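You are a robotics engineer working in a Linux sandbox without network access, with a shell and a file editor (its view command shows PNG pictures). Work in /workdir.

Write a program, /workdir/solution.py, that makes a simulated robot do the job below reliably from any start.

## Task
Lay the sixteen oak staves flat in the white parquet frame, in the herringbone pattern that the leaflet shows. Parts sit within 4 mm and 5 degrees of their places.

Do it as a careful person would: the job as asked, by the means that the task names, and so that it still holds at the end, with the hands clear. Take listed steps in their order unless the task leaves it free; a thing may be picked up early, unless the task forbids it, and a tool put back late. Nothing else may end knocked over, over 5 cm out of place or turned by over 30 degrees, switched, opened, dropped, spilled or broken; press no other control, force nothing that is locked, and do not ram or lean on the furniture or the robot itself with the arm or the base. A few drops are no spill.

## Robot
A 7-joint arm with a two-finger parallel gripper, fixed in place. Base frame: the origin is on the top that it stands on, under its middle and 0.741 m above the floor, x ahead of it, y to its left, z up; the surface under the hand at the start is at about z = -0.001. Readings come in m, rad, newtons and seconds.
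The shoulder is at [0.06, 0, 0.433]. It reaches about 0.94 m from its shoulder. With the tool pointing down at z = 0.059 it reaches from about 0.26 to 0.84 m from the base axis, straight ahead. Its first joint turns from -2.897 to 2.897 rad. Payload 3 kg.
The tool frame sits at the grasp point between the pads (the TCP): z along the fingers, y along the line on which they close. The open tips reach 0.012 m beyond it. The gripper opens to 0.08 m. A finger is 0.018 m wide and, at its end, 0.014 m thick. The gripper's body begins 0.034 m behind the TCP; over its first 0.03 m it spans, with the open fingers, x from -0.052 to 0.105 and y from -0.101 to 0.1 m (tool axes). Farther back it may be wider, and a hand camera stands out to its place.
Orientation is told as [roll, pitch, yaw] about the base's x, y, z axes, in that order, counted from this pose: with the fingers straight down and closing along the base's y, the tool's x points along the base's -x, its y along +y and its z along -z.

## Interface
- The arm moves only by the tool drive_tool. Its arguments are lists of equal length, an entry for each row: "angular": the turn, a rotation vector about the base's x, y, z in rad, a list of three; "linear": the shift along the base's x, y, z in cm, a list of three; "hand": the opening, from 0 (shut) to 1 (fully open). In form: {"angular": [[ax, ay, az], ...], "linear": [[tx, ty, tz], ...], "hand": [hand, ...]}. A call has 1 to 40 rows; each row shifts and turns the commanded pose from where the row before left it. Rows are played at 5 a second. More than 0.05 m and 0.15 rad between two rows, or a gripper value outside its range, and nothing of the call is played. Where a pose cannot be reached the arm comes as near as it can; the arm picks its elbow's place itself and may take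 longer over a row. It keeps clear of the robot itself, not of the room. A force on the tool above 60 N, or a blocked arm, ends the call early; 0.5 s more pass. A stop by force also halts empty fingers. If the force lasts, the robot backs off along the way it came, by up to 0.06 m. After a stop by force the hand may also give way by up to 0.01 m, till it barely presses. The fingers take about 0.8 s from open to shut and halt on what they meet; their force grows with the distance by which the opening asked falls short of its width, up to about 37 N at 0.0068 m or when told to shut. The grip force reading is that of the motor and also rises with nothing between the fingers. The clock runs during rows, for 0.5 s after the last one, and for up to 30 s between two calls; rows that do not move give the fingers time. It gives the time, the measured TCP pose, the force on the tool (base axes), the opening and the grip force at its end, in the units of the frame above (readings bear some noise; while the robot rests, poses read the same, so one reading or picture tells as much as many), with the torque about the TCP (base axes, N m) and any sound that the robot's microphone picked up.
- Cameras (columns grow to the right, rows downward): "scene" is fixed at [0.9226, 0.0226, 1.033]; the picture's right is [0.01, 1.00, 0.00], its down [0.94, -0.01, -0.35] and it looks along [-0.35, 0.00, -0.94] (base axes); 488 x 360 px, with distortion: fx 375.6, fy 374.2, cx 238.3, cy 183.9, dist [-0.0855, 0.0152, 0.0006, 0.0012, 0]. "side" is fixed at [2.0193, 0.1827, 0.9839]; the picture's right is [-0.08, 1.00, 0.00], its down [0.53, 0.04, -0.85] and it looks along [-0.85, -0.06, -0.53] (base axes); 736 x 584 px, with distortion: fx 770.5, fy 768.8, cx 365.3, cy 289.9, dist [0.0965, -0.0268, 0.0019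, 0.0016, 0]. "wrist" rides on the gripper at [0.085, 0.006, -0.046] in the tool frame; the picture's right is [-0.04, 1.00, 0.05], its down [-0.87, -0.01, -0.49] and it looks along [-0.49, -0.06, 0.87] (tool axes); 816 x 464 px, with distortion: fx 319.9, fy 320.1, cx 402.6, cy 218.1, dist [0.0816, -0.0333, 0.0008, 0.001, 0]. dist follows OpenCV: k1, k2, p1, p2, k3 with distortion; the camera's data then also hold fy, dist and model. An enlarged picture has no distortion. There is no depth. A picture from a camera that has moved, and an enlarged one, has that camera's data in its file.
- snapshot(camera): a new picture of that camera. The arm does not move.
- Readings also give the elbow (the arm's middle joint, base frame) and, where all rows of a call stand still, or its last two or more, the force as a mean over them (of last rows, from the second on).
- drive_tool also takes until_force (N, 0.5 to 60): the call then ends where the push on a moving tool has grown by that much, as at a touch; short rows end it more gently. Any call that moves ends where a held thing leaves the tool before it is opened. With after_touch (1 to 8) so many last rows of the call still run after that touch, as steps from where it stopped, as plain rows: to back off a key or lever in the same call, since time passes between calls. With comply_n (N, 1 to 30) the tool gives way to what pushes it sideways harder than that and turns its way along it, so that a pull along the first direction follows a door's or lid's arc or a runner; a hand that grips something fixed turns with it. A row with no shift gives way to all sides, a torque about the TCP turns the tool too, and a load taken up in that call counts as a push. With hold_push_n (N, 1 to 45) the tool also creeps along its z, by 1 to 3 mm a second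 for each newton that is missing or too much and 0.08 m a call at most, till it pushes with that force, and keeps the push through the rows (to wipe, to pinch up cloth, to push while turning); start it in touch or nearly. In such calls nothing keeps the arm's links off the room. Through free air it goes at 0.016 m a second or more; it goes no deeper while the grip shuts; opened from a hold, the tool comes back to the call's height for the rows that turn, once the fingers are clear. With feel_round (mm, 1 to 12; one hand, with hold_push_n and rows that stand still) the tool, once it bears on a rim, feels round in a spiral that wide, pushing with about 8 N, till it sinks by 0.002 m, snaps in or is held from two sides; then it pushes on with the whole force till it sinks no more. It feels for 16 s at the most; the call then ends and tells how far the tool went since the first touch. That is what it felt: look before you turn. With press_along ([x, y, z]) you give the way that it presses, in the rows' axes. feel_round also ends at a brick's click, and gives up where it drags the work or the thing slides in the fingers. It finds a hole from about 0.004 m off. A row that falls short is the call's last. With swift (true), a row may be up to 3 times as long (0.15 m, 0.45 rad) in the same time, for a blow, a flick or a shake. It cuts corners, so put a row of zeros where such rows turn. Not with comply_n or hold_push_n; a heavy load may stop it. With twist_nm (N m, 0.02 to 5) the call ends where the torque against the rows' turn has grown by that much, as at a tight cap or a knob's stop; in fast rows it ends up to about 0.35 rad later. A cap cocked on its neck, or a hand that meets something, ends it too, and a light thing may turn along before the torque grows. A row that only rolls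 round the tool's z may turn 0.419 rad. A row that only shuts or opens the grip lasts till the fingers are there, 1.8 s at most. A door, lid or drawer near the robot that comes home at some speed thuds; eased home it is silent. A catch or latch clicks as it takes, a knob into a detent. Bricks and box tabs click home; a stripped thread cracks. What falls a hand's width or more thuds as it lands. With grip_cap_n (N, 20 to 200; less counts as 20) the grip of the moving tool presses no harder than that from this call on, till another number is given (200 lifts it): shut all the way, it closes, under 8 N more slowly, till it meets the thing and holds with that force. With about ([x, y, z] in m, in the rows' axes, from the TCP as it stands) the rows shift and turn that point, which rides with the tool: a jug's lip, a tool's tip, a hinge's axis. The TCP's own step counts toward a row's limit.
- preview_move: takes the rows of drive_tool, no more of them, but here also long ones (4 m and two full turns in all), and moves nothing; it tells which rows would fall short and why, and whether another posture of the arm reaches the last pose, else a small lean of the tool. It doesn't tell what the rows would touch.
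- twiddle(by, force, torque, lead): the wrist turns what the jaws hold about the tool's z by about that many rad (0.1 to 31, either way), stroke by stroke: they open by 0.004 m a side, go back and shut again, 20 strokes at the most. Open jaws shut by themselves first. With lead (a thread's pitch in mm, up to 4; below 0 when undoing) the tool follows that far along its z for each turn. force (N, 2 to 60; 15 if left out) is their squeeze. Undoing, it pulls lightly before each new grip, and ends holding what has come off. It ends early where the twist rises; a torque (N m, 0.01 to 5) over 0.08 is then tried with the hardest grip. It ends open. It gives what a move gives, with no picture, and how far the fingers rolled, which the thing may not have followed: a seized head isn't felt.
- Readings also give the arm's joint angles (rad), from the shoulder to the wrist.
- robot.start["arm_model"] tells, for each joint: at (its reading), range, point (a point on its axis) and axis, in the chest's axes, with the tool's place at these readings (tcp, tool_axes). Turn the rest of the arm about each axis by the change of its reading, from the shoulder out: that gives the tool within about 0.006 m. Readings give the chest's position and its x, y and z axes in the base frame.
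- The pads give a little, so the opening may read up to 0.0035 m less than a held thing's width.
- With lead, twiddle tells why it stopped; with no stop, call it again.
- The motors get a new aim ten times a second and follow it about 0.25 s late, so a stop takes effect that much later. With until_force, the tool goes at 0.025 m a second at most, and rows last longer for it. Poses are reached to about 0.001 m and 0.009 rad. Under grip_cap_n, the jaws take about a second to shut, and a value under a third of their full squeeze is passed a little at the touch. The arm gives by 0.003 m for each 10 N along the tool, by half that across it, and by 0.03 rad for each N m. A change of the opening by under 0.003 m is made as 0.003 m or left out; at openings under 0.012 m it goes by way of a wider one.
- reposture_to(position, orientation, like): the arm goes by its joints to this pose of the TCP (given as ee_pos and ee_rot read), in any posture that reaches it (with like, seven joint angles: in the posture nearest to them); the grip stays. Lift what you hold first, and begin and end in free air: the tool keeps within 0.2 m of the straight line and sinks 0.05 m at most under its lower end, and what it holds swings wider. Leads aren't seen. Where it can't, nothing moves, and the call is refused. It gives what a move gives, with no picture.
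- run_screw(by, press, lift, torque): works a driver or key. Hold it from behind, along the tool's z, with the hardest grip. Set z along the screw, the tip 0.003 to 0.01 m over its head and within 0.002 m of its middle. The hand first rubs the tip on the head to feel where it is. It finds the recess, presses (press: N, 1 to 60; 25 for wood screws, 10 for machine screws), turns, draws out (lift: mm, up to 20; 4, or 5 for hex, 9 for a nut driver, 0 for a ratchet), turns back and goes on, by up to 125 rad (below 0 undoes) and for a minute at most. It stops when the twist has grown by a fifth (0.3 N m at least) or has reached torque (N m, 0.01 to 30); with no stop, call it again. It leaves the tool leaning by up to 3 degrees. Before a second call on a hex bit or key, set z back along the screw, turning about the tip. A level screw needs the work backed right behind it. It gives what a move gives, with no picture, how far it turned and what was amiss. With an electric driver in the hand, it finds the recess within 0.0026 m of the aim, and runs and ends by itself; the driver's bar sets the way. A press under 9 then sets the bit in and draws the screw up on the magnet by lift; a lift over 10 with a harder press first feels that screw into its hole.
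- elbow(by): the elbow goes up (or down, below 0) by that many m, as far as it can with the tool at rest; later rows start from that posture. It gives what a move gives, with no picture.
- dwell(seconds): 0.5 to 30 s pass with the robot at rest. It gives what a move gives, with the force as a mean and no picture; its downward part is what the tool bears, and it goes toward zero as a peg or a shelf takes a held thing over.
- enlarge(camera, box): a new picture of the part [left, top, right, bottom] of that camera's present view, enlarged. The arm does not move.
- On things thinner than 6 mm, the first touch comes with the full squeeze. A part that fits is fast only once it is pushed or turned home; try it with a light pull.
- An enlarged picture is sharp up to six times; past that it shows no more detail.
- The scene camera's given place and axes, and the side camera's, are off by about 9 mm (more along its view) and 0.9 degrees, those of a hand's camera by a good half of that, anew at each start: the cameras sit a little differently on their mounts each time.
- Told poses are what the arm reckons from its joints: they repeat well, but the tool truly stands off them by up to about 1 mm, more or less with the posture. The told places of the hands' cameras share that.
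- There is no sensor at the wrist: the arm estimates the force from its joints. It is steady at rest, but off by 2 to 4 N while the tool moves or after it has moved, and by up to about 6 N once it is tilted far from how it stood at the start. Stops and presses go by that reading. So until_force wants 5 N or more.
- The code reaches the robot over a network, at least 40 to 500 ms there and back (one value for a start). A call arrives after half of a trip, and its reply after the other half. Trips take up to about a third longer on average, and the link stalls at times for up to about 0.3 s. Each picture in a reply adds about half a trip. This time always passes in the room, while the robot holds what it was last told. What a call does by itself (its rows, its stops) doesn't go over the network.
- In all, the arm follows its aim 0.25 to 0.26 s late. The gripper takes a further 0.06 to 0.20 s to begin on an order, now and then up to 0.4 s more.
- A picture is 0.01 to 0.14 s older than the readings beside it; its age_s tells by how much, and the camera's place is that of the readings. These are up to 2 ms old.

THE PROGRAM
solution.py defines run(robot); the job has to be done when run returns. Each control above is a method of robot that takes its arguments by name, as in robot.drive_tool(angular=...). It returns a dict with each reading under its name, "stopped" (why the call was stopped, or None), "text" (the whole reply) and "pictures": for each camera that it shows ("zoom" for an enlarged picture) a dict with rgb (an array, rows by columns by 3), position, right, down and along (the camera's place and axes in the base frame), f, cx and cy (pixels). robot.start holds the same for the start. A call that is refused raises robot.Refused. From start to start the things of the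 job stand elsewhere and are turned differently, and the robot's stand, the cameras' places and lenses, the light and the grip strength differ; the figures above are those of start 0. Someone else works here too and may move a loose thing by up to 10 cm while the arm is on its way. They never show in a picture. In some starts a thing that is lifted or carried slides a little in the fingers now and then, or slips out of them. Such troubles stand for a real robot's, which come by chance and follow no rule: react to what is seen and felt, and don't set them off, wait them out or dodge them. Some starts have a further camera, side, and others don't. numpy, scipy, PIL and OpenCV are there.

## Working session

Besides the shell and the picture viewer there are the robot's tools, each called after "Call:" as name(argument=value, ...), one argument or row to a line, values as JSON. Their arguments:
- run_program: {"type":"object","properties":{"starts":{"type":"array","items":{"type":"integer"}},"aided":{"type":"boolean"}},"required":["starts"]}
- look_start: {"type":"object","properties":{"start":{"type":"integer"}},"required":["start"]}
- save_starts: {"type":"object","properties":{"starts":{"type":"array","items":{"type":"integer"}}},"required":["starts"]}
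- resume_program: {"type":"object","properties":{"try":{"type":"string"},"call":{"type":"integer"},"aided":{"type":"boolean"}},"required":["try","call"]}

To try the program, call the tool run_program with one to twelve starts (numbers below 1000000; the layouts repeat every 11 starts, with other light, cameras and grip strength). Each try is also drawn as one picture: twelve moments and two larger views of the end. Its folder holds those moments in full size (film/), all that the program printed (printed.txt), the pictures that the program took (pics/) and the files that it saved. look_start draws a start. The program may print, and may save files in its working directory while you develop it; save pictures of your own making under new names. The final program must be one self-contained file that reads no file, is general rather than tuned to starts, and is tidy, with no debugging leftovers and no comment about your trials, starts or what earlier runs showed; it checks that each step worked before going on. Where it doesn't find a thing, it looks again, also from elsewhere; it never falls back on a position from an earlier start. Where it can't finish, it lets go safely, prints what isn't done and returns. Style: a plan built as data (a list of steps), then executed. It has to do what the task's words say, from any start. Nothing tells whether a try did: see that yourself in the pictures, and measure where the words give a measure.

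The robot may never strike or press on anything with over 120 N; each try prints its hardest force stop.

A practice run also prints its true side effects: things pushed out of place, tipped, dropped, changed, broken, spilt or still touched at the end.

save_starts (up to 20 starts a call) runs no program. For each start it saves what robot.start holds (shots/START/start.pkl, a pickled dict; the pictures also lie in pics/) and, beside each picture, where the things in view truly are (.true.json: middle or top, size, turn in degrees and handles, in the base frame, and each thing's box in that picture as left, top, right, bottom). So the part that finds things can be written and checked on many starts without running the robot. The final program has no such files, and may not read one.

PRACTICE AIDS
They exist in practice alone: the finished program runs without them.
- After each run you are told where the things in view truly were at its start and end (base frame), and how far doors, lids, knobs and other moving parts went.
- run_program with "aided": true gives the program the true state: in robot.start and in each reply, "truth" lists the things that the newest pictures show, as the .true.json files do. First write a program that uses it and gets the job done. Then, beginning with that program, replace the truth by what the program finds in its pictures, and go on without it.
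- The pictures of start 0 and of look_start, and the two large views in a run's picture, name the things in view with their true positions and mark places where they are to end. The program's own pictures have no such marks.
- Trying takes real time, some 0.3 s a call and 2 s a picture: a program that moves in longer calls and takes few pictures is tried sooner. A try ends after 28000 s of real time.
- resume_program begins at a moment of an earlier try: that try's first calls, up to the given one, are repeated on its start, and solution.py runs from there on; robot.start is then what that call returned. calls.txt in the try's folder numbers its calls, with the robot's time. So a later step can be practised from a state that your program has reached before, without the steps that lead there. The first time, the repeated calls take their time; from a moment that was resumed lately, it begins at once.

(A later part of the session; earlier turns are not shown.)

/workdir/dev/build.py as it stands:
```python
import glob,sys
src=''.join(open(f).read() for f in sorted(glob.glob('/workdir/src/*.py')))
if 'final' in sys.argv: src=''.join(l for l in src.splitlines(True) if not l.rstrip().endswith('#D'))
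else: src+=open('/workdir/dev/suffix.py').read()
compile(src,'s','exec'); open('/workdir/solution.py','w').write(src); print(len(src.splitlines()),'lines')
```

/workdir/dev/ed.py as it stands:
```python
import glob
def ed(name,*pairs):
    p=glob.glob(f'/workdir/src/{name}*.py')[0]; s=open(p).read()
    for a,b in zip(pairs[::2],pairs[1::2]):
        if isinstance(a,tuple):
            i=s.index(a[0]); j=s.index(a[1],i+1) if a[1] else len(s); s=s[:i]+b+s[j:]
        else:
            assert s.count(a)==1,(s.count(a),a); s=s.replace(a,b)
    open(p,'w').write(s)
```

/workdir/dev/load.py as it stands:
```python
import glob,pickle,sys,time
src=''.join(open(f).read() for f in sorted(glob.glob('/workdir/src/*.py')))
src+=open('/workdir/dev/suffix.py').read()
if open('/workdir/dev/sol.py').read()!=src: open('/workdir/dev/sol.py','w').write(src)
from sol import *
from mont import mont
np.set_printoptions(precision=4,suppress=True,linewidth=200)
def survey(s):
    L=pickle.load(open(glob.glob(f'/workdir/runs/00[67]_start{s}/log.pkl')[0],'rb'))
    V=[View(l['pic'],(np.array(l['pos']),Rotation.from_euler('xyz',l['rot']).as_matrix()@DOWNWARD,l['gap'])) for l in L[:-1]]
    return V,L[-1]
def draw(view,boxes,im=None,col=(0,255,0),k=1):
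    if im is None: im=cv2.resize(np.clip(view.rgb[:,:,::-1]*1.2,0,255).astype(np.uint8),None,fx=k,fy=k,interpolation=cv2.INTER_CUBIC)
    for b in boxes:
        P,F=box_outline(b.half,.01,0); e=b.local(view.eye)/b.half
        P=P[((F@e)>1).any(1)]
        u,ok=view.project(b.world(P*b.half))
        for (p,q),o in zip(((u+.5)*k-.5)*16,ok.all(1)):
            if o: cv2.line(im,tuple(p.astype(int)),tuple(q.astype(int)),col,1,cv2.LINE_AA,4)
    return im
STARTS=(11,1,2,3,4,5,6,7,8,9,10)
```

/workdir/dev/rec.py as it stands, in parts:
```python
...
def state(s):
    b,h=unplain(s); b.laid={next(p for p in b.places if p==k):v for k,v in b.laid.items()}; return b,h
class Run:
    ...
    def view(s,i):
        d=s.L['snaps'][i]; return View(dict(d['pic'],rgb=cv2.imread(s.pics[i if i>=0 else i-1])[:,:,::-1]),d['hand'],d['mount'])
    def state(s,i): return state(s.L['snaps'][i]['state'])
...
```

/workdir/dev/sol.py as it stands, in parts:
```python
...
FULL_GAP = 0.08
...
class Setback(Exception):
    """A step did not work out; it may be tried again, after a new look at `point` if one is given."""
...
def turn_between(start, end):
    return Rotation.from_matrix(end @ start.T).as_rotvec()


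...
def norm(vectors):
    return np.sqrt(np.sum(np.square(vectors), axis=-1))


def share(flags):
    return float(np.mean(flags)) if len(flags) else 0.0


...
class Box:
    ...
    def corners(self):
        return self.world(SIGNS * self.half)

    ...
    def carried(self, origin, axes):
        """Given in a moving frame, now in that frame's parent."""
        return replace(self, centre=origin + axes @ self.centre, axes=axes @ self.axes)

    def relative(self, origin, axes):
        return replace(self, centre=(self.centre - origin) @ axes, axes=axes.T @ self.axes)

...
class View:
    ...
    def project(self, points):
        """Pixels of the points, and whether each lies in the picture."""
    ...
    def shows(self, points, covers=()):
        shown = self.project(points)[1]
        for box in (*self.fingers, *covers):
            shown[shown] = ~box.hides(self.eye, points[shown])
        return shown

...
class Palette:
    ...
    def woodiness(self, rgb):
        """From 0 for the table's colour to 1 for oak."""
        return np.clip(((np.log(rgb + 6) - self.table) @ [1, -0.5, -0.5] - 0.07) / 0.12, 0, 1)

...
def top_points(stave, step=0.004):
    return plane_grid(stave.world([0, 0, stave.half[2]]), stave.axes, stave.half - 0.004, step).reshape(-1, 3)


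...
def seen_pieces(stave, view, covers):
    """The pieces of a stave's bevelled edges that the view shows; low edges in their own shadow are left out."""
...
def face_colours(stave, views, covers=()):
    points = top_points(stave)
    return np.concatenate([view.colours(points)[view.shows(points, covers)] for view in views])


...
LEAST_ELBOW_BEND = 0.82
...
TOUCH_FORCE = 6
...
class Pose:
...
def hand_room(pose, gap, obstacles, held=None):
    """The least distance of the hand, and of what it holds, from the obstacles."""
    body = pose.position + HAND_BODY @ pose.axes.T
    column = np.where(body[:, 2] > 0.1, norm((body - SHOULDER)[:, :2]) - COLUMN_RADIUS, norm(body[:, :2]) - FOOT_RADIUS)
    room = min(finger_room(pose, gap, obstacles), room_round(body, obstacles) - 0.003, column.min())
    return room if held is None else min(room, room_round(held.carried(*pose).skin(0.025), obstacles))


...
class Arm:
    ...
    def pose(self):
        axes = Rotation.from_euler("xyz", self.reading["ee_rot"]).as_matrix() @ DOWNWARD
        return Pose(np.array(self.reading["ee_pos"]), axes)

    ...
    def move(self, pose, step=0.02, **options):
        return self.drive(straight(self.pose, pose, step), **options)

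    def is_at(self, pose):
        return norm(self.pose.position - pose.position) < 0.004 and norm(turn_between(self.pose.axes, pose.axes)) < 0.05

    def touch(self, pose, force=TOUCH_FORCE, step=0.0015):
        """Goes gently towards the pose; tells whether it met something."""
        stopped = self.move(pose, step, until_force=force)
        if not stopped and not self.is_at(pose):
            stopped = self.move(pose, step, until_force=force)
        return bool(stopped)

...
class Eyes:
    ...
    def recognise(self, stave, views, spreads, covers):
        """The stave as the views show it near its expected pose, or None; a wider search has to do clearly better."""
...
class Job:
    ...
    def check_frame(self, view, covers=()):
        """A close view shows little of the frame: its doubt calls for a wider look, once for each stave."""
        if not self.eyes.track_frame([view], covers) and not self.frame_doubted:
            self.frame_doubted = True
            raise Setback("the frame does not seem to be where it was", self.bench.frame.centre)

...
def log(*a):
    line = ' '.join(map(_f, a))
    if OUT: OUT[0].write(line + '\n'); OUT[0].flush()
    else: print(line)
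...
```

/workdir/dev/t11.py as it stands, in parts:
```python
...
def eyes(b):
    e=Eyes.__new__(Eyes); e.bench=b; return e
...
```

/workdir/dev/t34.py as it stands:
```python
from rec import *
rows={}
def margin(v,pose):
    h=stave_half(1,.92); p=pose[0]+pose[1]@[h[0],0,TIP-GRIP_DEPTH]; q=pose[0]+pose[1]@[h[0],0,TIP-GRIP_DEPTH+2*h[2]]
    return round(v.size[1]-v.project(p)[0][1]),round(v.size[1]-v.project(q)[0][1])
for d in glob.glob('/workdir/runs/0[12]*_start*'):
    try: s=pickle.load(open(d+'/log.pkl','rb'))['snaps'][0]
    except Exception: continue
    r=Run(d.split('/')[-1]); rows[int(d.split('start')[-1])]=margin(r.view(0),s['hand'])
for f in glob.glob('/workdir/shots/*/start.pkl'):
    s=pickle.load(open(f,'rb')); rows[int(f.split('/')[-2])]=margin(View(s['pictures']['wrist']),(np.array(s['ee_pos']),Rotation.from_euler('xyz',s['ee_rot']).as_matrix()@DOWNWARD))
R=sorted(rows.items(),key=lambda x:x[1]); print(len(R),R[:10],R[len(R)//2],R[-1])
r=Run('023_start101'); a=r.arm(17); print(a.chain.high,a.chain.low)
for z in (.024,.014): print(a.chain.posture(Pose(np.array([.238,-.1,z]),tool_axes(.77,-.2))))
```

```bash
cd /workdir/dev && cat > t35.py <<'EOF'
from rec import *
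r=Run('023_start105')
for i in (0,42):
    v=r.view(i); b,h=r.state(i) if i else (0,None); P=v.hand
    print(v.size,v.focal,v.middle,(v.eye-P[0])@P[1],v.axes[:,2]@P[1])
    if h: 
        s=h.carried(*P[:2]); print(h.centre,h.half,'\n',np.c_[(s.corners()-P[0])@P[1],v.project(s.corners())[0]])
        pts=top_points(s); print(v.project(pts)[1].sum(),v.shows(pts).sum(),P[2])
EOF
python3 t35.py; cat ../runs/023_*/out.txt ../runs/01[578]_*/out.txt | grep FELL | grep -v "^FELL .0.23[78] -0.\(1\|09\)" | cut -c1-82 | head -20
```

```text
[816 464] [316.6 315.6] [402.5 240.6] [ 0.0897 -0.0029 -0.0465] [-0.4971  0.0605  0.8656]
[816 464] [316.6 315.6] [402.5 240.6] [ 0.0883 -0.0001 -0.0321] [-0.4959  0.066   0.8658]
[ 0.     -0.      0.0143] [0.0189 0.0189 0.0105] 
 [[ -0.0189  -0.0189   0.0248 321.2841 450.8867]
 [ -0.0189  -0.0189   0.0037 305.8606 546.9059]
 [  0.0189  -0.0189   0.0248 308.3571 366.3035]
 [  0.0189  -0.0189   0.0037 285.394  459.4328]
 [ -0.0189   0.0189   0.0248 442.3911 443.9565]
 [ -0.0189   0.0189   0.0037 457.2936 534.9265]
 [  0.0189   0.0189   0.0248 454.0163 360.8926]
 [  0.0189   0.0189   0.0037 475.8482 448.2568]]
0 0 0.0367
FELL [0.616 0.087 0.033] [0.617 0.087 0.037] [-0.1 0.8 0.2 2.0 -0.5 0.3 -1.9] join
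FELL [0.638 0.152 0.033] [0.638 0.152 0.037] [0.1 0.9 0.2 1.9 -0.3 0.4 -1.9]  join
```

```bash
cd /workdir/dev && python3 - <<'EOF'
from ed import ed
ed('d_','''TOP_SIDES = (''','''LEAST_PIECES = 8
TOP_SIDES = (''','share(agree) if len(agree) > 7 else 0.0','share(agree) if len(agree) >= LEAST_PIECES else 0.0')
ed('g_','''                wooden = share(self.bench.palette.woodiness(face_colours(found, views, covers))) > 0.3
                if agreement > to_beat and wooden:
''','''                bare = share(1 - self.bench.palette.woodiness(face_colours(found, views, covers))) > 0.7
                if agreement > to_beat and not bare:
''')
ed('h_','''        """Finds the held stave and the frame in one picture."""''','''        """Finds the frame and, where the camera sees enough of it, the held stave in one picture."""''',
'''        seen = self.eyes.recognise(self.held.carried(*pose), [view], spreads, ())
        if seen is None:
            raise Setback(f"the {self.held.kind} does not sit in the fingers as expected")
        self.held = seen.relative(*pose)
        self.check_frame(view, [seen])
''','''        expected = self.held.carried(*pose)
        seen = self.eyes.recognise(expected, [view], spreads, ())
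        if seen is None and len(seen_pieces(expected, view, ())) > LEAST_PIECES:
            raise Setback(f"the {self.held.kind} does not sit in the fingers as expected")
        self.held = (seen or expected).relative(*pose)
        self.check_frame(view, [seen or expected])
''')
ed('e_','''        self.low[3] = LEAST_ELBOW_BEND
''','''        self.low[3] = LEAST_ELBOW_BEND
        self.low[5] += 0.02
''',
'''    """Moves the tool and keeps the latest readings."""''','''    """Moves the tool; keeps the latest readings and the poses that it lately failed to reach."""''',
'''        self.opening = min(self.gap, FULL_GAP)
''','''        self.opening = min(self.gap, FULL_GAP)
        self.unreached = collections.deque(maxlen=12)
''',
'''            stopped = self.move(pose, step, until_force=force)
        return bool(stopped)
''','''            stopped = self.move(pose, step, until_force=force)
        if not stopped and norm(self.pose.position - pose.position) > 0.006:
            self.unreached.append(pose)
        return bool(stopped)
''',
'''        return any(not self.touch(pose, TOUCH_FORCE + more, 0.0025) and self.is_at(pose) for more in (0, 2))
''','''        for more in (0, 2):
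            if not self.move(pose, 0.0025, until_force=TOUCH_FORCE + more) and self.is_at(pose):
                return True
        self.unreached.append(pose)
        log('UNREACHED', pose.position, pose.angles, self.reading['stopped']) #D
        return False
''',
'''        if hand_room(pose, gap, obstacles) < margin:
            return False
        joints''','''        if hand_room(pose, gap, obstacles) < margin or any(pose.is_near(other, 0.011, 0.2) for other in self.unreached):
            return False
        joints''',
'''        return norm(self.pose.position - pose.position) < 0.004 and norm(turn_between(self.pose.axes, pose.axes)) < 0.05
''','''        return self.pose.is_near(pose, 0.004, 0.05)
''',
'''        return Pose(self.position + by, self.axes)
''','''        return Pose(self.position + by, self.axes)

    def is_near(self, other, distance, angle):
        return norm(self.position - other.position) < distance and norm(turn_between(self.axes, other.axes)) < angle
''',
'''        raise Setback("there is no free way for the arm")
''','''        self.unreached.append(goal)
        raise Setback("there is no free way for the arm")
''')
EOF
python3 build.py; cat > t36.py <<'EOF'
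from rec import *
exec(open('t34.py').read().split('for d in')[0])
M={}
for d in glob.glob('/workdir/runs/0[12]*_start*'):
    try: r=Run(d.split('/')[-1]); s=r.L['snaps'][20]; v=r.view(20)
    except Exception: continue
    rows[int(d.split('start')[-1])]=margin(v,s['hand'])[0]; M[int(d.split('start')[-1])]=s['mount']
print(sorted(rows.values())); print(np.std(list(M.values()),0),np.abs(list(M.values())).max(0))
EOF
python3 t36.py; timeout 560 python3 t7.py 0 1 2 3 4 5 6 7 8 9 10 2>&1 | cut -c1-110 | tail -45
```

```text
2322 lines
[-163, 14, 85, 85, 87, 94, 96, 101, 102, 104, 105, 106, 108, 108, 112, 116, 117, 118, 119, 121, 122, 123, 124, 135, 138, 139, 143, 145, 148, 149, 149, 152, 162, 165, 166]
[0.0031 0.0034 0.0059 0.0051 0.0059 0.0062] [0.0077 0.008  0.0133 0.0133 0.0127 0.0132]
Traceback (most recent call last):
  File "/workdir/dev/t7.py", line 10, in <module>
    arm,b=setup(s)
          ~~~~~^^^
  File "/workdir/dev/t7.py", line 7, in setup
    b=Bench(cal[s][1],sheets[s],places=places,loose=list(ST[s])); b.stake_out(); return arm,b
            ~~~^^^
KeyError: 0
```

```bash
cd /workdir/dev && (for g in "1 2 3" "4 5 6" "7 8" "9 10 11"; do timeout 540 python3 t7.py $g > /tmp/t7_${g// /_}.txt 2>&1 & done; wait); cat /tmp/t7_1_2_3.txt /tmp/t7_4_5_6.txt /tmp/t7_7_8.txt /tmp/t7_9_10_11.txt > /tmp/t7.txt; wc -l /tmp/t7.txt; head -3 /tmp/t7.txt | cut -c1-140; grep -E "None|Error" /tmp/t7.txt | cut -c1-120
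```

```text
11 /tmp/t7.txt
1: [1 0.17,0.14 >0.09,-0.09 a -0.13,-0.62,0.52 48s] [2 0.22,-0.14 >0.04,-0.02 a 0.34,-0.12,-0.01 29s] [1 0.17,-0.05 >0.12,-0.09 a 3.13,0.57,
2: P0.3 [2 0.82,0.33 >-0.03,-0.01 a 3.56,-0.53,-0.00 35s] P0.2 d 
3: P-0.6 P-0.2 [3 0.28,0.09 >0.01,0.03 a 0.28,-0.01,-0.01 27s] [1 0.17,-0.05 >0.11,-0.10 a 3.05,0.58,-0.01 12s] d d 
```

```bash
cd /workdir/dev && tail -n +8 t7.py | cut -c1-220; sed -E 's/\[[^]]*\]/T/g' /tmp/t7.txt
```

```text
if __name__=='__main__':
  for s in map(int,sys.argv[1:]):
    arm,b=setup(s)
    line=f'{s}: '
    hard=[x.centre for x in b.loose if not any(grips(arm,x,b.obstacles(x)))]
    for p in places:
        t=time.time()
        C=sorted([x for x in b.loose if (x.cells,x.pale)==(p.cells,p.pale)],key=lambda x:-min(o.distance(x.centre) for o in (*STAND,b.sheet)))
        G=[(g,placing(arm,b,p,x.relative(*g.pose))) for x in C for g in grips(arm,x,b.obstacles(x))]
        if G: g,pl=min(G,key=lambda g:g[0].cost+g[1][1]*50+4*min([.2]+[norm(h-g[0].stave.centre) for h in hard])); st=g.stave
        else:
          for st in C:
                d=freeing_drag(arm,b,st)
                if d: break
          f=lambda a,n=2:','.join(f'{x:.{n}f}' for x in a)
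          if not d or (d.stave.cells==1 and not d.opening) or time.time()-t>20: line+=f'[{st.cells} {f(st.centre[:2])} '+(f'>{f((d.moved.centre-d.stave.centre)[:2])} a {f(d.start.angles)}' if d else 'NONE')+f' {time.time
          else: line+=f'P{d.start.angles[1]:.1f} ' if d.opening else 'd '
        b.loose.remove(st); b.laid[p]=b.ideal(p)
    print(line,flush=True)
1: T T T T 
2: P0.3 T P0.2 d 
3: P-0.6 P-0.2 T T d d 
4: P-0.1 T P0.5 T P0.1 T 
5: T T d 
6: P0.5 P-0.1 P-0.9 d 
7: T T T P0.5 T 
8: P0.2 P-0.9 T d 
9: P-0.4 T T P0.2 d T 
10: T P-0.2 P0.4 T d T d 
11: P-0.7 P-0.1 T d P0.3 d 
```

```bash
cd /workdir/dev && grep -c NONE /tmp/t7.txt; python3 build.py && rm -rf ../src_024 && cp -r ../src ../src_024
```

```text
1
2322 lines
```

Call:
run_program(
  starts=[111,112,113,114,115,116,117,118,119,120,121,105],
  aided=true,
)

```text
start 111: the program ran to its end; ended at 1287 s after 525 calls; force stops 0; side effects: none; picture: runs/025_start111/film.png
truly, at the start (base frame, m): parquet frame middle [0.475, 0.141, 0.01], turned 51.0 degrees; short pale stave middle [0.3, -0.068, 0.009], turned 160.0 degrees; square pale stave middle [0.532, 0.417, 0.009], turned 144.0 degrees; long dark stave middle [0.69, 0.211, 0.009], turned 147.0 degrees; long dark stave middle [0.763, 0.266, 0.009], turned 126.0 degrees; long dark stave middle [0.82, 0.335, 0.009], turned 133.0 degrees; short dark stave middle [0.658, 0.349, 0.009], turned 140.0 degrees; square dark stave middle [0.171, 0.139, 0.009], turned 106.0 degrees; square pale stave middle [0.592, 0.49, 0.009], turned 147.0 degrees; short pale stave middle [0.223, -0.139, 0.009], turned 139.0 degrees; long pale stave middle [0.461, -0.082, 0.009], turned 147.0 degrees; long pale stave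 middle [0.408, -0.122, 0.009], turned 141.0 degrees; long pale stave middle [0.357, -0.177, 0.009], turned 122.0 degrees; long pale stave middle [0.346, -0.005, 0.009], turned 150.0 degrees; square dark stave middle [0.17, -0.05, 0.009], turned 144.0 degrees; short dark stave middle [0.707, 0.406, 0.009], turned 126.0 degrees
truly, at the end (base frame, m): parquet frame middle [0.475, 0.141, 0.01], turned 51.0 degrees; short pale stave middle [0.346, 0.141, 0.021], turned -129.0 degrees; square pale stave middle [0.459, 0.282, 0.021], turned 51.0 degrees; long dark stave middle [0.42, 0.106, 0.021], turned 141.0 degrees; long dark stave middle [0.427, 0.05, 0.021], turned 141.0 degrees; long dark stave middle [0.585, 0.181, 0.021], turned 141.0 degrees; short dark stave middle [0.575, 0.136, 0.021], turned 141.0 degrees; square dark stave middle [0.566, 0.092, 0.021], turned 141.0 degrees; square pale stave middle [0.364, 0.1, 0.021], turned -129.0 degrees; short pale stave middle [0.478, 0.242, 0.021], turned 51.0 degrees; long pale stave middle [0.503, 0.144, 0.021], turned -129.0 degrees; long pale stave middle [0.509, 0.086, 0.021], turned -128.0 degrees; long pale stave middle [0.516, 0.03, 0.021], turned 51.0 degrees; long pale stave middle [0.497, 0.201, 0.021], turned -129.0 degrees; square dark stave middle [0.433, 0.249, 0.021], turned 141.0 degrees; short dark stave middle [0.424, 0.206, 0.021], turned 141.0 degrees
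16 of 16 staves are laid and checked.

start 112: the program ran to its end; ended at 1168 s after 504 calls; force stops 0; side effects: none; picture: runs/025_start112/film.png
truly, at the start (base frame, m): parquet frame middle [0.526, 0.134, 0.003], turned 52.0 degrees; short pale stave middle [0.328, -0.059, 0.002], turned 144.0 degrees; square pale stave middle [0.243, 0.127, 0.002], turned 159.0 degrees; long dark stave middle [0.26, -0.206, 0.002], turned 130.0 degrees; long dark stave middle [0.353, 0.029, 0.002], turned 129.0 degrees; long dark stave middle [0.743, 0.431, 0.002], turned 129.0 degrees; short dark stave middle [0.744, 0.281, 0.002], turned -26.0 degrees; square dark stave middle [0.533, 0.429, 0.002], turned 130.0 degrees; square pale stave middle [0.195, -0.113, 0.002], turned 119.0 degrees; short pale stave middle [0.273, -0.113, 0.002], turned 129.0 degrees; long pale stave middle [0.472, -0.103, 0.002], turned 153.0 degrees; long pale stave middle [0.432, -0.152, 0.002], turned 152.0 degrees; long pale stave middle [0.674, 0.381, 0.002], turned -24.0 degrees; long pale stave middle [0.699, 0.239, 0.002], turned 154.0 degrees; square dark stave middle [0.558, 0.498, 0.002], turned 127.0 degrees; short dark stave middle [0.824, 0.332, 0.002], turned 126.0 degrees
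truly, at the end (base frame, m): parquet frame middle [0.525, 0.134, 0.003], turned 52.0 degrees; short pale stave middle [0.395, 0.132, 0.014], turned -128.0 degrees; square pale stave middle [0.415, 0.092, 0.014], turned -127.0 degrees; long dark stave middle [0.465, 0.156, 0.014], turned 142.0 degrees; long dark stave middle [0.479, 0.042, 0.014], turned 142.0 degrees; long dark stave middle [0.635, 0.178, 0.014], turned 143.0 degrees; short dark stave middle [0.473, 0.2, 0.014], turned -38.0 degrees; square dark stave middle [0.617, 0.087, 0.014], turned 142.0 degrees; square pale stave middle [0.507, 0.276, 0.014], turned -128.0 degrees; short pale stave middle [0.526, 0.236, 0.014], turned 53.0 degrees; long pale stave middle [0.553, 0.139, 0.014], turned -128.0 degrees; long pale stave middle [0.559, 0.081, 0.014], turned -128.0 degrees; long pale stave middle [0.546, 0.196, 0.014], turned 52.0 degrees; long pale stave middle [0.568, 0.024, 0.014], turned -128.0 degrees; square dark stave middle [0.482, 0.244, 0.014], turned 143.0 degrees; short dark stave middle [0.625, 0.131, 0.014], turned 142.0 degrees
16 of 16 staves are laid and checked.

start 113: the program ran to its end; ended at 1173 s after 601 calls; force stops 0; side effects: none; picture: runs/025_start113/film.png
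truly, at the start (base frame, m): parquet frame middle [0.525, 0.119, 0.003], turned 47.0 degrees; short pale stave middle [0.299, -0.06, 0.002], turned 134.0 degrees; square pale stave middle [0.554, 0.544, 0.002], turned 154.0 degrees; long dark stave middle [0.714, 0.196, 0.002], turned 133.0 degrees; long dark stave middle [0.458, -0.1, 0.002], turned -40.0 degrees; long dark stave middle [0.814, 0.318, 0.002], turned 106.0 degrees; short dark stave middle [0.664, 0.347, 0.002], turned 117.0 degrees; square dark stave middle [0.17, -0.054, 0.002], turned 153.0 degrees; square pale stave middle [0.624, 0.276, 0.002], turned 115.0 degrees; short pale stave middle [0.242, -0.144, 0.002], turned 151.0 degrees; long pale stave middle [0.284, 0.089, 0.002], turned -62.0 degrees; long pale stave middle [0.56, 0.356, 0.002], turned 134.0 degrees; long pale stave middle [0.345, -0.227, 0.002], turned 156.0 degrees; long pale stave middle [0.767, 0.231, 0.002], turned 140.0 degrees; square dark stave middle [0.222, 0.032, 0.002], turned 89.0 degrees; short dark stave middle [0.712, 0.422, 0.002], turned 125.0 degrees
truly, at the end (base frame, m): parquet frame middle [0.554, 0.069, 0.003], turned 41.0 degrees; short pale stave middle [0.428, 0.093, 0.014], turned 41.0 degrees; square pale stave middle [0.564, 0.211, 0.014], turned -139.0 degrees; long dark stave middle [0.499, 0.102, 0.014], turned 131.0 degrees; long dark stave middle [0.495, 0.045, 0.014], turned -49.0 degrees; long dark stave middle [0.669, 0.089, 0.014], turned 132.0 degrees; short dark stave middle [0.517, 0.143, 0.014], turned 131.0 degrees; square dark stave middle [0.634, 0.005, 0.014], turned 131.0 degrees; square pale stave middle [0.439, 0.05, 0.014], turned 41.0 degrees; short pale stave middle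 [0.576, 0.167, 0.014], turned -139.0 degrees; long pale stave middle [0.577, 0.011, 0.014], turned -139.0 degrees; long pale stave middle [0.586, 0.124, 0.014], turned -139.0 degrees; long pale stave middle [0.581, 0.067, 0.014], turned -139.0 degrees; long pale stave middle [0.574, -0.047, 0.014], turned -139.0 degrees; square dark stave middle [0.534, 0.185, 0.014], turned 131.0 degrees; short dark stave middle [0.652, 0.046, 0.014], turned 131.0 degrees
While trying to lay the short pale stave at column 1, row 6: the frame does not seem to be where it was.
While trying to lay the short pale stave at column 5, row 5: the short pale stave does not lie flat in its place.
16 of 16 staves are laid and checked.

start 114: the program ran to its end; ended at 1165 s after 521 calls; force stops 0; side effects: none; picture: runs/025_start114/film.png
truly, at the start (base frame, m): parquet frame middle [0.522, 0.12, 0.007], turned 44.0 degrees; short pale stave middle [0.761, 0.368, 0.006], turned 127.0 degrees; square pale stave middle [0.628, 0.429, 0.006], turned 111.0 degrees; long dark stave middle [0.305, -0.253, 0.006], turned 118.0 degrees; long dark stave middle [0.825, 0.203, 0.006], turned 134.0 degrees; long dark stave middle [0.85, 0.262, 0.006], turned 136.0 degrees; short dark stave middle [0.712, 0.3, 0.006], turned 102.0 degrees; square dark stave middle [0.271, 0.076, 0.006], turned 162.0 degrees; square pale stave middle [0.183, 0.0, 0.006], turned 110.0 degrees; short pale stave middle [0.268, -0.121, 0.006], turned 132.0 degrees; long pale stave middle [0.442, -0.117, 0.006], turned 121.0 degrees; long pale stave middle [0.399, -0.16, 0.006], turned 127.0 degrees; long pale stave middle [0.74, 0.158, 0.006], turned 119.0 degrees; long pale stave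 middle [0.607, 0.321, 0.006], turned -28.0 degrees; square dark stave middle [0.664, 0.364, 0.006], turned 122.0 degrees; short dark stave middle [0.319, -0.076, 0.006], turned 122.0 degrees
truly, at the end (base frame, m): parquet frame middle [0.522, 0.121, 0.007], turned 44.0 degrees; short pale stave middle [0.538, 0.219, 0.018], turned 43.0 degrees; square pale stave middle [0.409, 0.096, 0.018], turned 43.0 degrees; long dark stave middle [0.465, 0.094, 0.018], turned 133.0 degrees; long dark stave middle [0.466, 0.15, 0.018], turned 134.0 degrees; long dark stave middle [0.635, 0.146, 0.018], turned 133.0 degrees; short dark stave middle [0.481, 0.191, 0.018], turned 134.0 degrees; square dark stave middle [0.605, 0.062, 0.018], turned 134.0 degrees; square pale stave middle [0.526, 0.261, 0.018], turned -137.0 degrees; short pale stave middle [0.396, 0.138, 0.018], turned 44.0 degrees; long pale stave middle [0.549, 0.12, 0.018], turned 44.0 degrees; long pale stave middle [0.548, 0.064, 0.018], turned 44.0 degrees; long pale stave middle [0.548, 0.007, 0.018], turned 44.0 degrees; long pale stave middle [0.551, 0.176, 0.018], turned 44.0 degrees; square dark stave middle [0.495, 0.232, 0.018], turned 134.0 degrees; short dark stave middle [0.619, 0.104, 0.018], turned 134.0 degrees
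While trying to lay the long dark stave at column 2, row 3: the long dark stave slipped out of the fingers.
While trying to lay the short dark stave at column 5, row 1: the short dark stave slipped out of the fingers.
16 of 16 staves are laid and checked.

start 115: the program ran to its end; ended at 1077 s after 497 calls; force stops 0; side effects: none; picture: runs/025_start115/film.png
truly, at the start (base frame, m): parquet frame middle [0.414, -0.203, 0.004], turned 2.0 degrees; short pale stave middle [0.148, -0.239, 0.003], turned 97.0 degrees; square pale stave middle [0.184, -0.004, 0.003], turned 120.0 degrees; long dark stave middle [0.771, -0.353, 0.003], turned -91.0 degrees; long dark stave middle [0.693, -0.243, 0.003], turned 92.0 degrees; long dark stave middle [0.036, -0.389, 0.003], turned 80.0 degrees; short dark stave middle [0.045, -0.268, 0.003], turned 83.0 degrees; square dark stave middle [0.056, -0.144, 0.003], turned 80.0 degrees; square pale stave middle [0.695, -0.115, 0.003], turned 77.0 degrees; short pale stave middle [0.681, -0.37, 0.003], turned 104.0 degrees; long pale stave middle [0.228, -0.386, 0.003], turned 89.0 degrees; long pale stave middle [0.14, -0.385, 0.003], turned 76.0 degrees; long pale stave middle [0.605, -0.38, 0.003], turned -84.0 degrees; long pale stave middle [0.206, -0.205, 0.003], turned 99.0 degrees; square dark stave middle [0.776, -0.069, 0.003], turned 83.0 degrees; short dark stave middle [0.764, -0.2, 0.003], turned 81.0 degrees
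truly, at the end (base frame, m): parquet frame middle [0.414, -0.203, 0.004], turned 2.0 degrees; short pale stave middle [0.495, -0.139, 0.016], turned 2.0 degrees; square pale stave middle [0.514, -0.096, 0.016], turned -178.0 degrees; long dark stave middle [0.52, -0.262, 0.016], turned -88.0 degrees; long dark stave middle [0.39, -0.141, 0.016], turned -88.0 degrees; long dark stave middle [0.311, -0.226, 0.016], turned 92.0 degrees; short dark stave middle [0.43, -0.119, 0.016], turned 92.0 degrees; square dark stave middle [0.437, -0.306, 0.016], turned 92.0 degrees; square pale stave middle [0.308, -0.144, 0.016], turned -178.0 degrees; short pale stave middle [0.327, -0.102, 0.016], turned -178.0 degrees; long pale stave middle [0.396, -0.265, 0.016], turned 2.0 degrees; long pale stave middle [0.434, -0.222, 0.016], turned 2.0 degrees; long pale stave middle [0.473, -0.18, 0.016], turned 2.0 degrees; long pale stave middle [0.355, -0.309, 0.016], turned 2.0 degrees; square dark stave middle [0.47, -0.098, 0.016], turned 93.0 degrees; short dark stave middle [0.479, -0.284, 0.016], turned 92.0 degrees
While trying to lay the long dark stave at column 1, row 2: a finger met something beside the stave.
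16 of 16 staves are laid and checked.

start 116: the program ran to its end; ended at 1171 s after 581 calls; force stops 0; side effects: none; picture: runs/025_start116/film.png
truly, at the start (base frame, m): parquet frame middle [0.463, 0.108, 0.01], turned 48.0 degrees; short pale stave middle [0.309, -0.107, 0.009], turned 140.0 degrees; square pale stave middle [0.582, 0.401, 0.009], turned 166.0 degrees; long dark stave middle [0.296, 0.012, 0.009], turned -47.0 degrees; long dark stave middle [0.802, 0.195, 0.009], turned 140.0 degrees; long dark stave middle [0.391, -0.195, 0.009], turned 127.0 degrees; short dark stave middle [0.324, -0.262, 0.009], turned -39.0 degrees; square dark stave middle [0.209, 0.02, 0.009], turned 147.0 degrees; square pale stave middle [0.586, 0.49, 0.009], turned 112.0 degrees; short pale stave middle [0.253, -0.194, 0.009], turned 133.0 degrees; long pale stave middle [0.75, 0.154, 0.009], turned 134.0 degrees; long pale stave middle [0.554, 0.283, 0.009], turned -43.0 degrees; long pale stave middle [0.651, 0.294, 0.009], turned -45.0 degrees; long pale stave middle [0.437, -0.133, 0.009], turned -45.0 degrees; square dark stave middle [0.171, -0.085, 0.009], turned 131.0 degrees; short dark stave middle [0.728, 0.36, 0.009], turned 128.0 degrees
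truly, at the end (base frame, m): parquet frame middle [0.508, 0.066, 0.01], turned 47.0 degrees; short pale stave middle [0.517, 0.162, 0.021], turned -133.0 degrees; square pale stave middle [0.4, 0.035, 0.021], turned -133.0 degrees; long dark stave middle [0.451, 0.091, 0.021], turned -43.0 degrees; long dark stave middle [0.455, -0.016, 0.021], turned 137.0 degrees; long dark stave middle [0.453, 0.037, 0.021], turned 137.0 degrees; short dark stave middle [0.601, 0.056, 0.021], turned -43.0 degrees; square dark stave middle [0.474, 0.172, 0.021], turned 138.0 degrees; square pale stave middle [0.501, 0.201, 0.021], turned 47.0 degrees; short pale stave middle [0.385, 0.075, 0.021], turned 47.0 degrees; long pale stave middle [0.539, -0.042, 0.021], turned 47.0 degrees; long pale stave middle [0.536, 0.013, 0.021], turned 47.0 degrees; long pale stave middle [0.532, 0.122, 0.021], turned -132.0 degrees; long pale stave middle [0.534, 0.068, 0.021], turned -132.0 degrees; square dark stave middle [0.59, 0.015, 0.021], turned 137.0 degrees; short dark stave middle [0.463, 0.131, 0.021], turned 137.0 degrees
While trying to survey the bench: the views of the frame do not agree.
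While trying to lay the square pale stave at column 1, row 5: the arm was stopped in row 13: the held thing left the tool.
While trying to lay the square pale stave at column 6, row 6: the arm was stopped in row 23: the held thing left the tool.
While trying to lay the short dark stave at column 5, row 1: there is no room to grip the short dark stave.
16 of 16 staves are laid and checked.

start 117: the program ran to its end; ended at 1178 s after 541 calls; force stops 1, the hardest at 60 N; side effects: none; picture: runs/025_start117/film.png
truly, at the start (base frame, m): parquet frame middle [0.459, 0.179, 0.005], turned 58.0 degrees; short pale stave middle [0.28, -0.013, 0.004], turned 130.0 degrees; square pale stave middle [0.211, 0.111, 0.004], turned 149.0 degrees; long dark stave middle [0.309, 0.075, 0.004], turned 144.0 degrees; long dark stave middle [0.261, -0.192, 0.004], turned 133.0 degrees; long dark stave middle [0.693, 0.238, 0.004], turned -57.0 degrees; short dark stave middle [0.615, 0.408, 0.004], turned 157.0 degrees; square dark stave middle [0.506, 0.529, 0.004], turned 144.0 degrees; square pale stave middle [0.536, 0.473, 0.004], turned 134.0 degrees; short pale stave middle [0.283, -0.105, 0.004], turned 124.0 degrees; long pale stave middle [0.426, -0.039, 0.004], turned 129.0 degrees; long pale stave middle [0.381, -0.094, 0.004], turned 131.0 degrees; long pale stave middle [0.739, 0.341, 0.004], turned 123.0 degrees; long pale stave middle [0.788, 0.397, 0.004], turned -64.0 degrees; square dark stave middle [0.19, -0.058, 0.004], turned 140.0 degrees; short dark stave middle [0.679, 0.457, 0.004], turned 167.0 degrees
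truly, at the end (base frame, m): parquet frame middle [0.457, 0.179, 0.005], turned 58.0 degrees; short pale stave middle [0.45, 0.273, 0.015], turned 58.0 degrees; square pale stave middle [0.428, 0.309, 0.015], turned -122.0 degrees; long dark stave middle [0.422, 0.09, 0.015], turned 148.0 degrees; long dark stave middle [0.556, 0.228, 0.015], turned 148.0 degrees; long dark stave middle [0.41, 0.141, 0.015], turned -32.0 degrees; short dark stave middle [0.55, 0.187, 0.015], turned 148.0 degrees; square dark stave middle [0.407, 0.276, 0.015], turned 148.0 degrees; square pale stave middle [0.358, 0.13, 0.015], turned 58.0 degrees; short pale stave middle [0.337, 0.166, 0.015], turned 58.0 degrees; long pale stave middle [0.481, 0.184, 0.015], turned 58.0 degrees; long pale stave middle [0.471, 0.237, 0.015], turned 58.0 degrees; long pale stave middle [0.507, 0.081, 0.015], turned 58.0 degrees; long pale stave middle [0.493, 0.133, 0.015], turned -122.0 degrees; square dark stave middle [0.546, 0.144, 0.015], turned 147.0 degrees; short dark stave middle [0.403, 0.234, 0.015], turned 148.0 degrees
While trying to lay the long pale stave at column 4, row 4: the long pale stave slipped out of the fingers.
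While trying to lay the long pale stave at column 4, row 4: the long pale stave slipped out of the fingers.
16 of 16 staves are laid and checked.

start 118: the program ran to its end; ended at 1036 s after 484 calls; force stops 0; side effects: none; picture: runs/025_start118/film.png
truly, at the start (base frame, m): parquet frame middle [0.417, -0.249, 0.006], turned -2.0 degrees; short pale stave middle [0.157, -0.253, 0.005], turned 87.0 degrees; square pale stave middle [0.627, -0.134, 0.005], turned 96.0 degrees; long dark stave middle [0.233, -0.177, 0.005], turned 83.0 degrees; long dark stave middle [0.648, -0.426, 0.005], turned 85.0 degrees; long dark stave middle [0.025, -0.369, 0.005], turned -97.0 degrees; short dark stave middle [0.128, -0.359, 0.005], turned -101.0 degrees; square dark stave middle [0.227, -0.286, 0.005], turned 68.0 degrees; square pale stave middle [0.115, -0.155, 0.005], turned 96.0 degrees; short pale stave middle [0.04, -0.25, 0.005], turned 90.0 degrees; long pale stave middle [0.21, -0.389, 0.005], turned 79.0 degrees; long pale stave middle [0.679, -0.281, 0.005], turned -113.0 degrees; long pale stave middle [0.737, -0.417, 0.005], turned -63.0 degrees; long pale stave middle [0.591, -0.435, 0.005], turned 86.0 degrees; square dark stave middle [0.712, -0.158, 0.005], turned 63.0 degrees; short dark stave middle [0.766, -0.293, 0.005], turned 73.0 degrees
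truly, at the end (base frame, m): parquet frame middle [0.417, -0.248, 0.006], turned -2.0 degrees; short pale stave middle [0.338, -0.141, 0.017], turned -2.0 degrees; square pale stave middle [0.315, -0.181, 0.017], turned -2.0 degrees; long dark stave middle [0.312, -0.263, 0.017], turned 88.0 degrees; long dark stave middle [0.518, -0.316, 0.017], turned 88.0 degrees; long dark stave middle [0.397, -0.185, 0.017], turned -93.0 degrees; short dark stave middle [0.474, -0.334, 0.017], turned -93.0 degrees; square dark stave middle [0.432, -0.352, 0.017], turned 87.0 degrees; square pale stave middle [0.525, -0.149, 0.017], turned 177.0 degrees; short pale stave middle [0.503, -0.189, 0.017], turned 178.0 degrees; long pale stave middle [0.48, -0.229, 0.017], turned -2.0 degrees; long pale stave middle [0.349, -0.35, 0.017], turned 177.0 degrees; long pale stave middle [0.436, -0.269, 0.017], turned -3.0 degrees; long pale stave middle [0.392, -0.308, 0.017], turned -3.0 degrees; square dark stave middle [0.483, -0.147, 0.017], turned 87.0 degrees; short dark stave middle [0.44, -0.166, 0.017], turned 88.0 degrees
16 of 16 staves are laid and checked.

start 119: the program ran to its end; ended at 1384 s after 580 calls; force stops 0; side effects: none; picture: runs/025_start119/film.png
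truly, at the start (base frame, m): parquet frame middle [0.496, 0.107, 0.004], turned 52.0 degrees; short pale stave middle [0.325, -0.099, 0.003], turned 149.0 degrees; square pale stave middle [0.237, -0.071, 0.003], turned 141.0 degrees; long dark stave middle [0.277, 0.022, 0.003], turned 143.0 degrees; long dark stave middle [0.75, 0.243, 0.003], turned 127.0 degrees; long dark stave middle [0.712, 0.17, 0.003], turned -32.0 degrees; short dark stave middle [0.649, 0.315, 0.003], turned 121.0 degrees; square dark stave middle [0.583, 0.389, 0.003], turned 151.0 degrees; square pale stave middle [0.18, 0.023, 0.003], turned 143.0 degrees; short pale stave middle [0.248, -0.175, 0.003], turned 153.0 degrees; long pale stave middle [0.465, -0.126, 0.003], turned 143.0 degrees; long pale stave middle [0.408, -0.202, 0.003], turned 144.0 degrees; long pale stave middle [0.353, -0.276, 0.003], turned 159.0 degrees; long pale stave middle [0.831, 0.283, 0.003], turned -46.0 degrees; square dark stave middle [0.593, 0.48, 0.003], turned 154.0 degrees; short dark stave middle [0.724, 0.407, 0.003], turned 136.0 degrees
truly, at the end (base frame, m): parquet frame middle [0.496, 0.107, 0.004], turned 52.0 degrees; short pale stave middle [0.366, 0.106, 0.015], turned -128.0 degrees; square pale stave middle [0.386, 0.064, 0.015], turned -128.0 degrees; long dark stave middle [0.606, 0.148, 0.015], turned 142.0 degrees; long dark stave middle [0.45, 0.015, 0.015], turned 142.0 degrees; long dark stave middle [0.435, 0.129, 0.015], turned -38.0 degrees; short dark stave middle [0.444, 0.172, 0.015], turned 142.0 degrees; square dark stave middle [0.453, 0.217, 0.015], turned 142.0 degrees; square pale stave middle [0.48, 0.25, 0.015], turned -128.0 degrees; short pale stave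 middle [0.498, 0.208, 0.015], turned -128.0 degrees; long pale stave middle [0.523, 0.11, 0.015], turned -128.0 degrees; long pale stave middle [0.518, 0.169, 0.015], turned -128.0 degrees; long pale stave middle [0.538, -0.004, 0.015], turned -128.0 degrees; long pale stave middle [0.53, 0.053, 0.015], turned -128.0 degrees; square dark stave middle [0.587, 0.059, 0.015], turned 142.0 degrees; short dark stave middle [0.596, 0.104, 0.015], turned 142.0 degrees
16 of 16 staves are laid and checked.

start 120: the program ran to its end; ended at 1200 s after 555 calls; force stops 0; side effects: none; picture: runs/025_start120/film.png
truly, at the start (base frame, m): parquet frame middle [0.494, 0.127, 0.009], turned 45.0 degrees; short pale stave middle [0.256, -0.115, 0.008], turned 115.0 degrees; square pale stave middle [0.615, 0.44, 0.008], turned 141.0 degrees; long dark stave middle [0.723, 0.158, 0.008], turned 148.0 degrees; long dark stave middle [0.765, 0.22, 0.008], turned 131.0 degrees; long dark stave middle [0.817, 0.291, 0.008], turned 138.0 degrees; short dark stave middle [0.666, 0.327, 0.008], turned 139.0 degrees; square dark stave middle [0.552, 0.412, 0.008], turned 159.0 degrees; square pale stave middle [0.21, -0.033, 0.008], turned 120.0 degrees; short pale stave middle [0.729, 0.391, 0.008], turned 144.0 degrees; long pale stave middle [0.427, -0.089, 0.008], turned 132.0 degrees; long pale stave middle [0.359, -0.158, 0.008], turned 140.0 degrees; long pale stave middle [0.309, -0.254, 0.008], turned 134.0 degrees; long pale stave middle [0.342, 0.009, 0.008], turned 135.0 degrees; square dark stave middle [0.192, 0.028, 0.008], turned 111.0 degrees; short dark stave middle [0.301, -0.054, 0.008], turned 145.0 degrees
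truly, at the end (base frame, m): parquet frame middle [0.493, 0.126, 0.009], turned 45.0 degrees; short pale stave middle [0.506, 0.222, 0.02], turned 45.0 degrees; square pale stave middle [0.384, 0.098, 0.02], turned -135.0 degrees; long dark stave middle [0.438, 0.153, 0.02], turned 135.0 degrees; long dark stave middle [0.438, 0.045, 0.02], turned 135.0 degrees; long dark stave middle [0.601, 0.153, 0.02], turned 135.0 degrees; short dark stave middle [0.588, 0.112, 0.02], turned 135.0 degrees; square dark stave middle [0.464, 0.233, 0.02], turned 135.0 degrees; square pale stave middle [0.492, 0.262, 0.02], turned -135.0 degrees; short pale stave middle [0.371, 0.139, 0.02], turned -135.0 degrees; long pale stave middle [0.518, 0.126, 0.02], turned 46.0 degrees; long pale stave middle [0.521, 0.017, 0.02], turned -135.0 degrees; long pale stave middle [0.519, 0.073, 0.02], turned 46.0 degrees; long pale stave middle [0.519, 0.182, 0.02], turned 46.0 degrees; square dark stave middle [0.574, 0.072, 0.02], turned 135.0 degrees; short dark stave middle [0.451, 0.193, 0.02], turned 135.0 degrees
16 of 16 staves are laid and checked.

start 121: the program ran to its end; ended at 1014 s after 540 calls; force stops 0; side effects: none; picture: runs/025_start121/film.png
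truly, at the start (base frame, m): parquet frame middle [0.51, 0.067, 0.01], turned 50.0 degrees; short pale stave middle [0.293, -0.107, 0.01], turned 131.0 degrees; square pale stave middle [0.223, -0.038, 0.01], turned 132.0 degrees; long dark stave middle [0.57, 0.234, 0.01], turned 142.0 degrees; long dark stave middle [0.802, 0.146, 0.01], turned 136.0 degrees; long dark stave middle [0.844, 0.215, 0.01], turned 155.0 degrees; short dark stave middle [0.39, -0.211, 0.01], turned -55.0 degrees; square dark stave middle [0.582, 0.4, 0.01], turned 144.0 degrees; square pale stave middle [0.171, -0.076, 0.01], turned 137.0 degrees; short pale stave middle [0.232, -0.161, 0.01], turned 99.0 degrees; long pale stave middle [0.448, -0.182, 0.01], turned 110.0 degrees; long pale stave middle [0.696, 0.253, 0.01], turned -30.0 degrees; long pale stave middle [0.724, 0.122, 0.01], turned -68.0 degrees; long pale stave middle [0.334, -0.013, 0.01], turned 127.0 degrees; square dark stave middle [0.657, 0.457, 0.01], turned 154.0 degrees; short dark stave middle [0.701, 0.338, 0.01], turned 148.0 degrees
truly, at the end (base frame, m): parquet frame middle [0.508, 0.067, 0.01], turned 49.0 degrees; short pale stave middle [0.389, 0.071, 0.021], turned 49.0 degrees; square pale stave middle [0.405, 0.033, 0.021], turned -131.0 degrees; long dark stave middle [0.453, 0.088, 0.021], turned 139.0 degrees; long dark stave middle [0.462, -0.016, 0.021], turned 139.0 degrees; long dark stave middle [0.611, 0.101, 0.021], turned 140.0 degrees; short dark stave middle [0.6, 0.06, 0.021], turned -40.0 degrees; square dark stave middle [0.59, 0.02, 0.021], turned 139.0 degrees; square pale stave middle [0.498, 0.198, 0.021], turned -130.0 degrees; short pale stave middle [0.514, 0.159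, 0.021], turned 50.0 degrees; long pale stave middle [0.537, 0.016, 0.021], turned 50.0 degrees; long pale stave middle [0.533, 0.068, 0.021], turned 49.0 degrees; long pale stave middle [0.53, 0.121, 0.021], turned -131.0 degrees; long pale stave middle [0.542, -0.036, 0.021], turned 49.0 degrees; square dark stave middle [0.475, 0.17, 0.021], turned 140.0 degrees; short dark stave middle [0.463, 0.128, 0.021], turned 139.0 degrees
16 of 16 staves are laid and checked.

start 105: the program ran to its end; ended at 1085 s after 532 calls; force stops 0; side effects: none; picture: runs/025_start105/film.png
truly, at the start (base frame, m): parquet frame middle [0.463, 0.108, 0.01], turned 48.0 degrees; short pale stave middle [0.309, -0.107, 0.009], turned 140.0 degrees; square pale stave middle [0.582, 0.401, 0.009], turned 166.0 degrees; long dark stave middle [0.296, 0.012, 0.009], turned -47.0 degrees; long dark stave middle [0.802, 0.195, 0.009], turned 140.0 degrees; long dark stave middle [0.391, -0.195, 0.009], turned 127.0 degrees; short dark stave middle [0.324, -0.262, 0.009], turned -39.0 degrees; square dark stave middle [0.209, 0.02, 0.009], turned 147.0 degrees; square pale stave middle [0.586, 0.49, 0.009], turned 112.0 degrees; short pale stave middle [0.253, -0.194, 0.009], turned 133.0 degrees; long pale stave middle [0.75, 0.154, 0.009], turned 134.0 degrees; long pale stave middle [0.554, 0.283, 0.009], turned -43.0 degrees; long pale stave middle [0.651, 0.294, 0.009], turned -45.0 degrees; long pale stave middle [0.437, -0.133, 0.009], turned -45.0 degrees; square dark stave middle [0.171, -0.085, 0.009], turned 131.0 degrees; short dark stave middle [0.728, 0.36, 0.009], turned 128.0 degrees
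truly, at the end (base frame, m): parquet frame middle [0.463, 0.108, 0.01], turned 48.0 degrees; short pale stave middle [0.473, 0.203, 0.021], turned -132.0 degrees; square pale stave middle [0.355, 0.076, 0.021], turned 48.0 degrees; long dark stave middle [0.407, 0.132, 0.021], turned -42.0 degrees; long dark stave middle [0.411, 0.025, 0.021], turned 138.0 degrees; long dark stave middle [0.409, 0.078, 0.021], turned 138.0 degrees; short dark stave middle [0.558, 0.097, 0.021], turned 138.0 degrees; square dark stave middle [0.431, 0.213, 0.021], turned 137.0 degrees; square pale stave middle [0.456, 0.243, 0.021], turned 48.0 degrees; short pale stave middle [0.34, 0.116, 0.021], turned 48.0 degrees; long pale stave middle [0.495, 0.0, 0.021], turned 48.0 degrees; long pale stave middle [0.491, 0.055, 0.021], turned 47.0 degrees; long pale stave middle [0.488, 0.163, 0.021], turned -132.0 degrees; long pale stave middle [0.49, 0.109, 0.021], turned -133.0 degrees; square dark stave middle [0.546, 0.057, 0.021], turned 138.0 degrees; short dark stave middle [0.419, 0.172, 0.021], turned 138.0 degrees
16 of 16 staves are laid and checked.
```

```bash
cd /workdir/dev && python3 rep.py 025 'Error|File|SOUND|UNREACH' | cut -c1-150; grep -oE "^[0-9]+:|\[[^]]*NONE[^]]*\]" /tmp/t7.txt | grep -B1 NONE; grep -B4 -A3 -E "^STOP.*(force|60)" ../runs/025_start117/out.txt | cut -c1-250; grep -B5 -A1 "SETBACK a finger" ../runs/025_start115/out.txt | cut -c1-170;  grep -B9 "SETBACK the short pale stave does not lie" ../runs/025_start113/out.txt | cut -c1-150
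```

```text
== 025_start105 laid 16 ok 15/15 worst 1.9 frame moved 0
   66 UNREACHED [0.586 0.490 0.021] [-1.2 -0.1 0.0] stopped in row 5: the force on the tool changed by as much as was asked; the commanded pose now li
== 025_start111 laid 16 ok 15/15 worst 2.4 frame moved 0
== 025_start112 laid 16 ok 15/15 worst 1.9 frame moved 1
== 025_start113 laid 16 ok 15/15 worst 1.5 frame moved 58
== 025_start114 laid 16 ok 15/15 worst 2.5 frame moved 1
== 025_start115 laid 16 ok 15/15 worst 2.5 frame moved 0
   12 UNREACHED [0.694 -0.242 0.019] [1.6 -0.0 -0.0] stopped in row 3: the force on the tool changed by as much as was asked; the commanded pose now l
== 025_start116 laid 16 ok 15/15 worst 2.8 frame moved 62
   66 UNREACHED [0.588 0.490 0.021] [-1.2 -0.1 0.0] stopped in row 4: the force on the tool changed by as much as was asked; the commanded pose now li
   66 UNREACHED [0.587 0.490 0.021] [-0.9 -0.1 0.0] stopped in row 4: the force on the tool changed by as much as was asked; the commanded pose now li
== 025_start117 laid 16 ok 15/15 worst 2.1 frame moved 2
== 025_start118 laid 16 ok 15/15 worst 2.1 frame moved 1
== 025_start119 laid 16 ok 15/15 worst 2.1 frame moved 0
== 025_start120 laid 16 ok 15/15 worst 2.1 frame moved 1
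== 025_start121 laid 16 ok 15/15 worst 1.8 frame moved 2
5:
[1 0.19,-0.00 NONE 50s]
STEP lay the short pale stave at column 5, row 5 428 49
  pic 39
 see short pale stave [-0.432 0.162 -0.000] [-0.000 -0.000 -0.143] 1
  stroke True -0.233 [-3.2 -3.6 8.2] 
STOP stopped in row 11: the force on the tool passed its limit at 60 N (the readings are from after the stop); the commanded pose is now the measured one [0.321 -0.001 0.027] [-0.2 0.7 0.2 2.8 0.4 -0.4 0.1] [-1.1 -1.5 2.2]
  stroke True -0.233 [-1.1 -1.5 2.2] stopped in row 11:
 drag short pale stave [0.279 -0.013 0.004] [0.049 0.009 -0.000] [-0.460 -0.066 -0.000] 0
  pic 40
 laid [-0.7 1.1] 0.099
STEP lay the long dark stave at column 1, row 2 178 23
  pic 18
 see long dark stave [0.736 -0.050 0.000] [0.000 -0.000 0.118] 1
UNREACHED [0.694 -0.242 0.019] [1.6 -0.0 -0.0] stopped in row 3: the force on the tool changed by as much as was asked; the commanded pose now lies on the row's line, as 
SETBACK a finger met something beside the stave 192 19 None
  pic 19
 frame [0.713 0.848 0.065] -0.0286 11/11 14/14
 insert [1.7 0.8 -161.0 0.4] h 10.7 9.53 err [-0.185 -0.256] [-0.281 -0.062 0.154] [0.1 -1.1 -0.4]
 home [0.199 0.446] [0.9 -0.6 -1.0]
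  pic 54
 frame [-0.225 -0.257 0.203] -0.0955 11/11 15/15
 see short pale stave [0.7 -1.5 0.0] [-0.0 -0.0 -1.8] 0.458
 see short pale stave [12.9 -1.8 0.0] [-0.0 -0.0 -1.8] 0.464
 see short pale stave [12.8 -1.9 0.0] [0.0 0.0 -2.5] 0.5
 proud 5.57
SETBACK the short pale stave does not lie flat in its place 621 55 None
```

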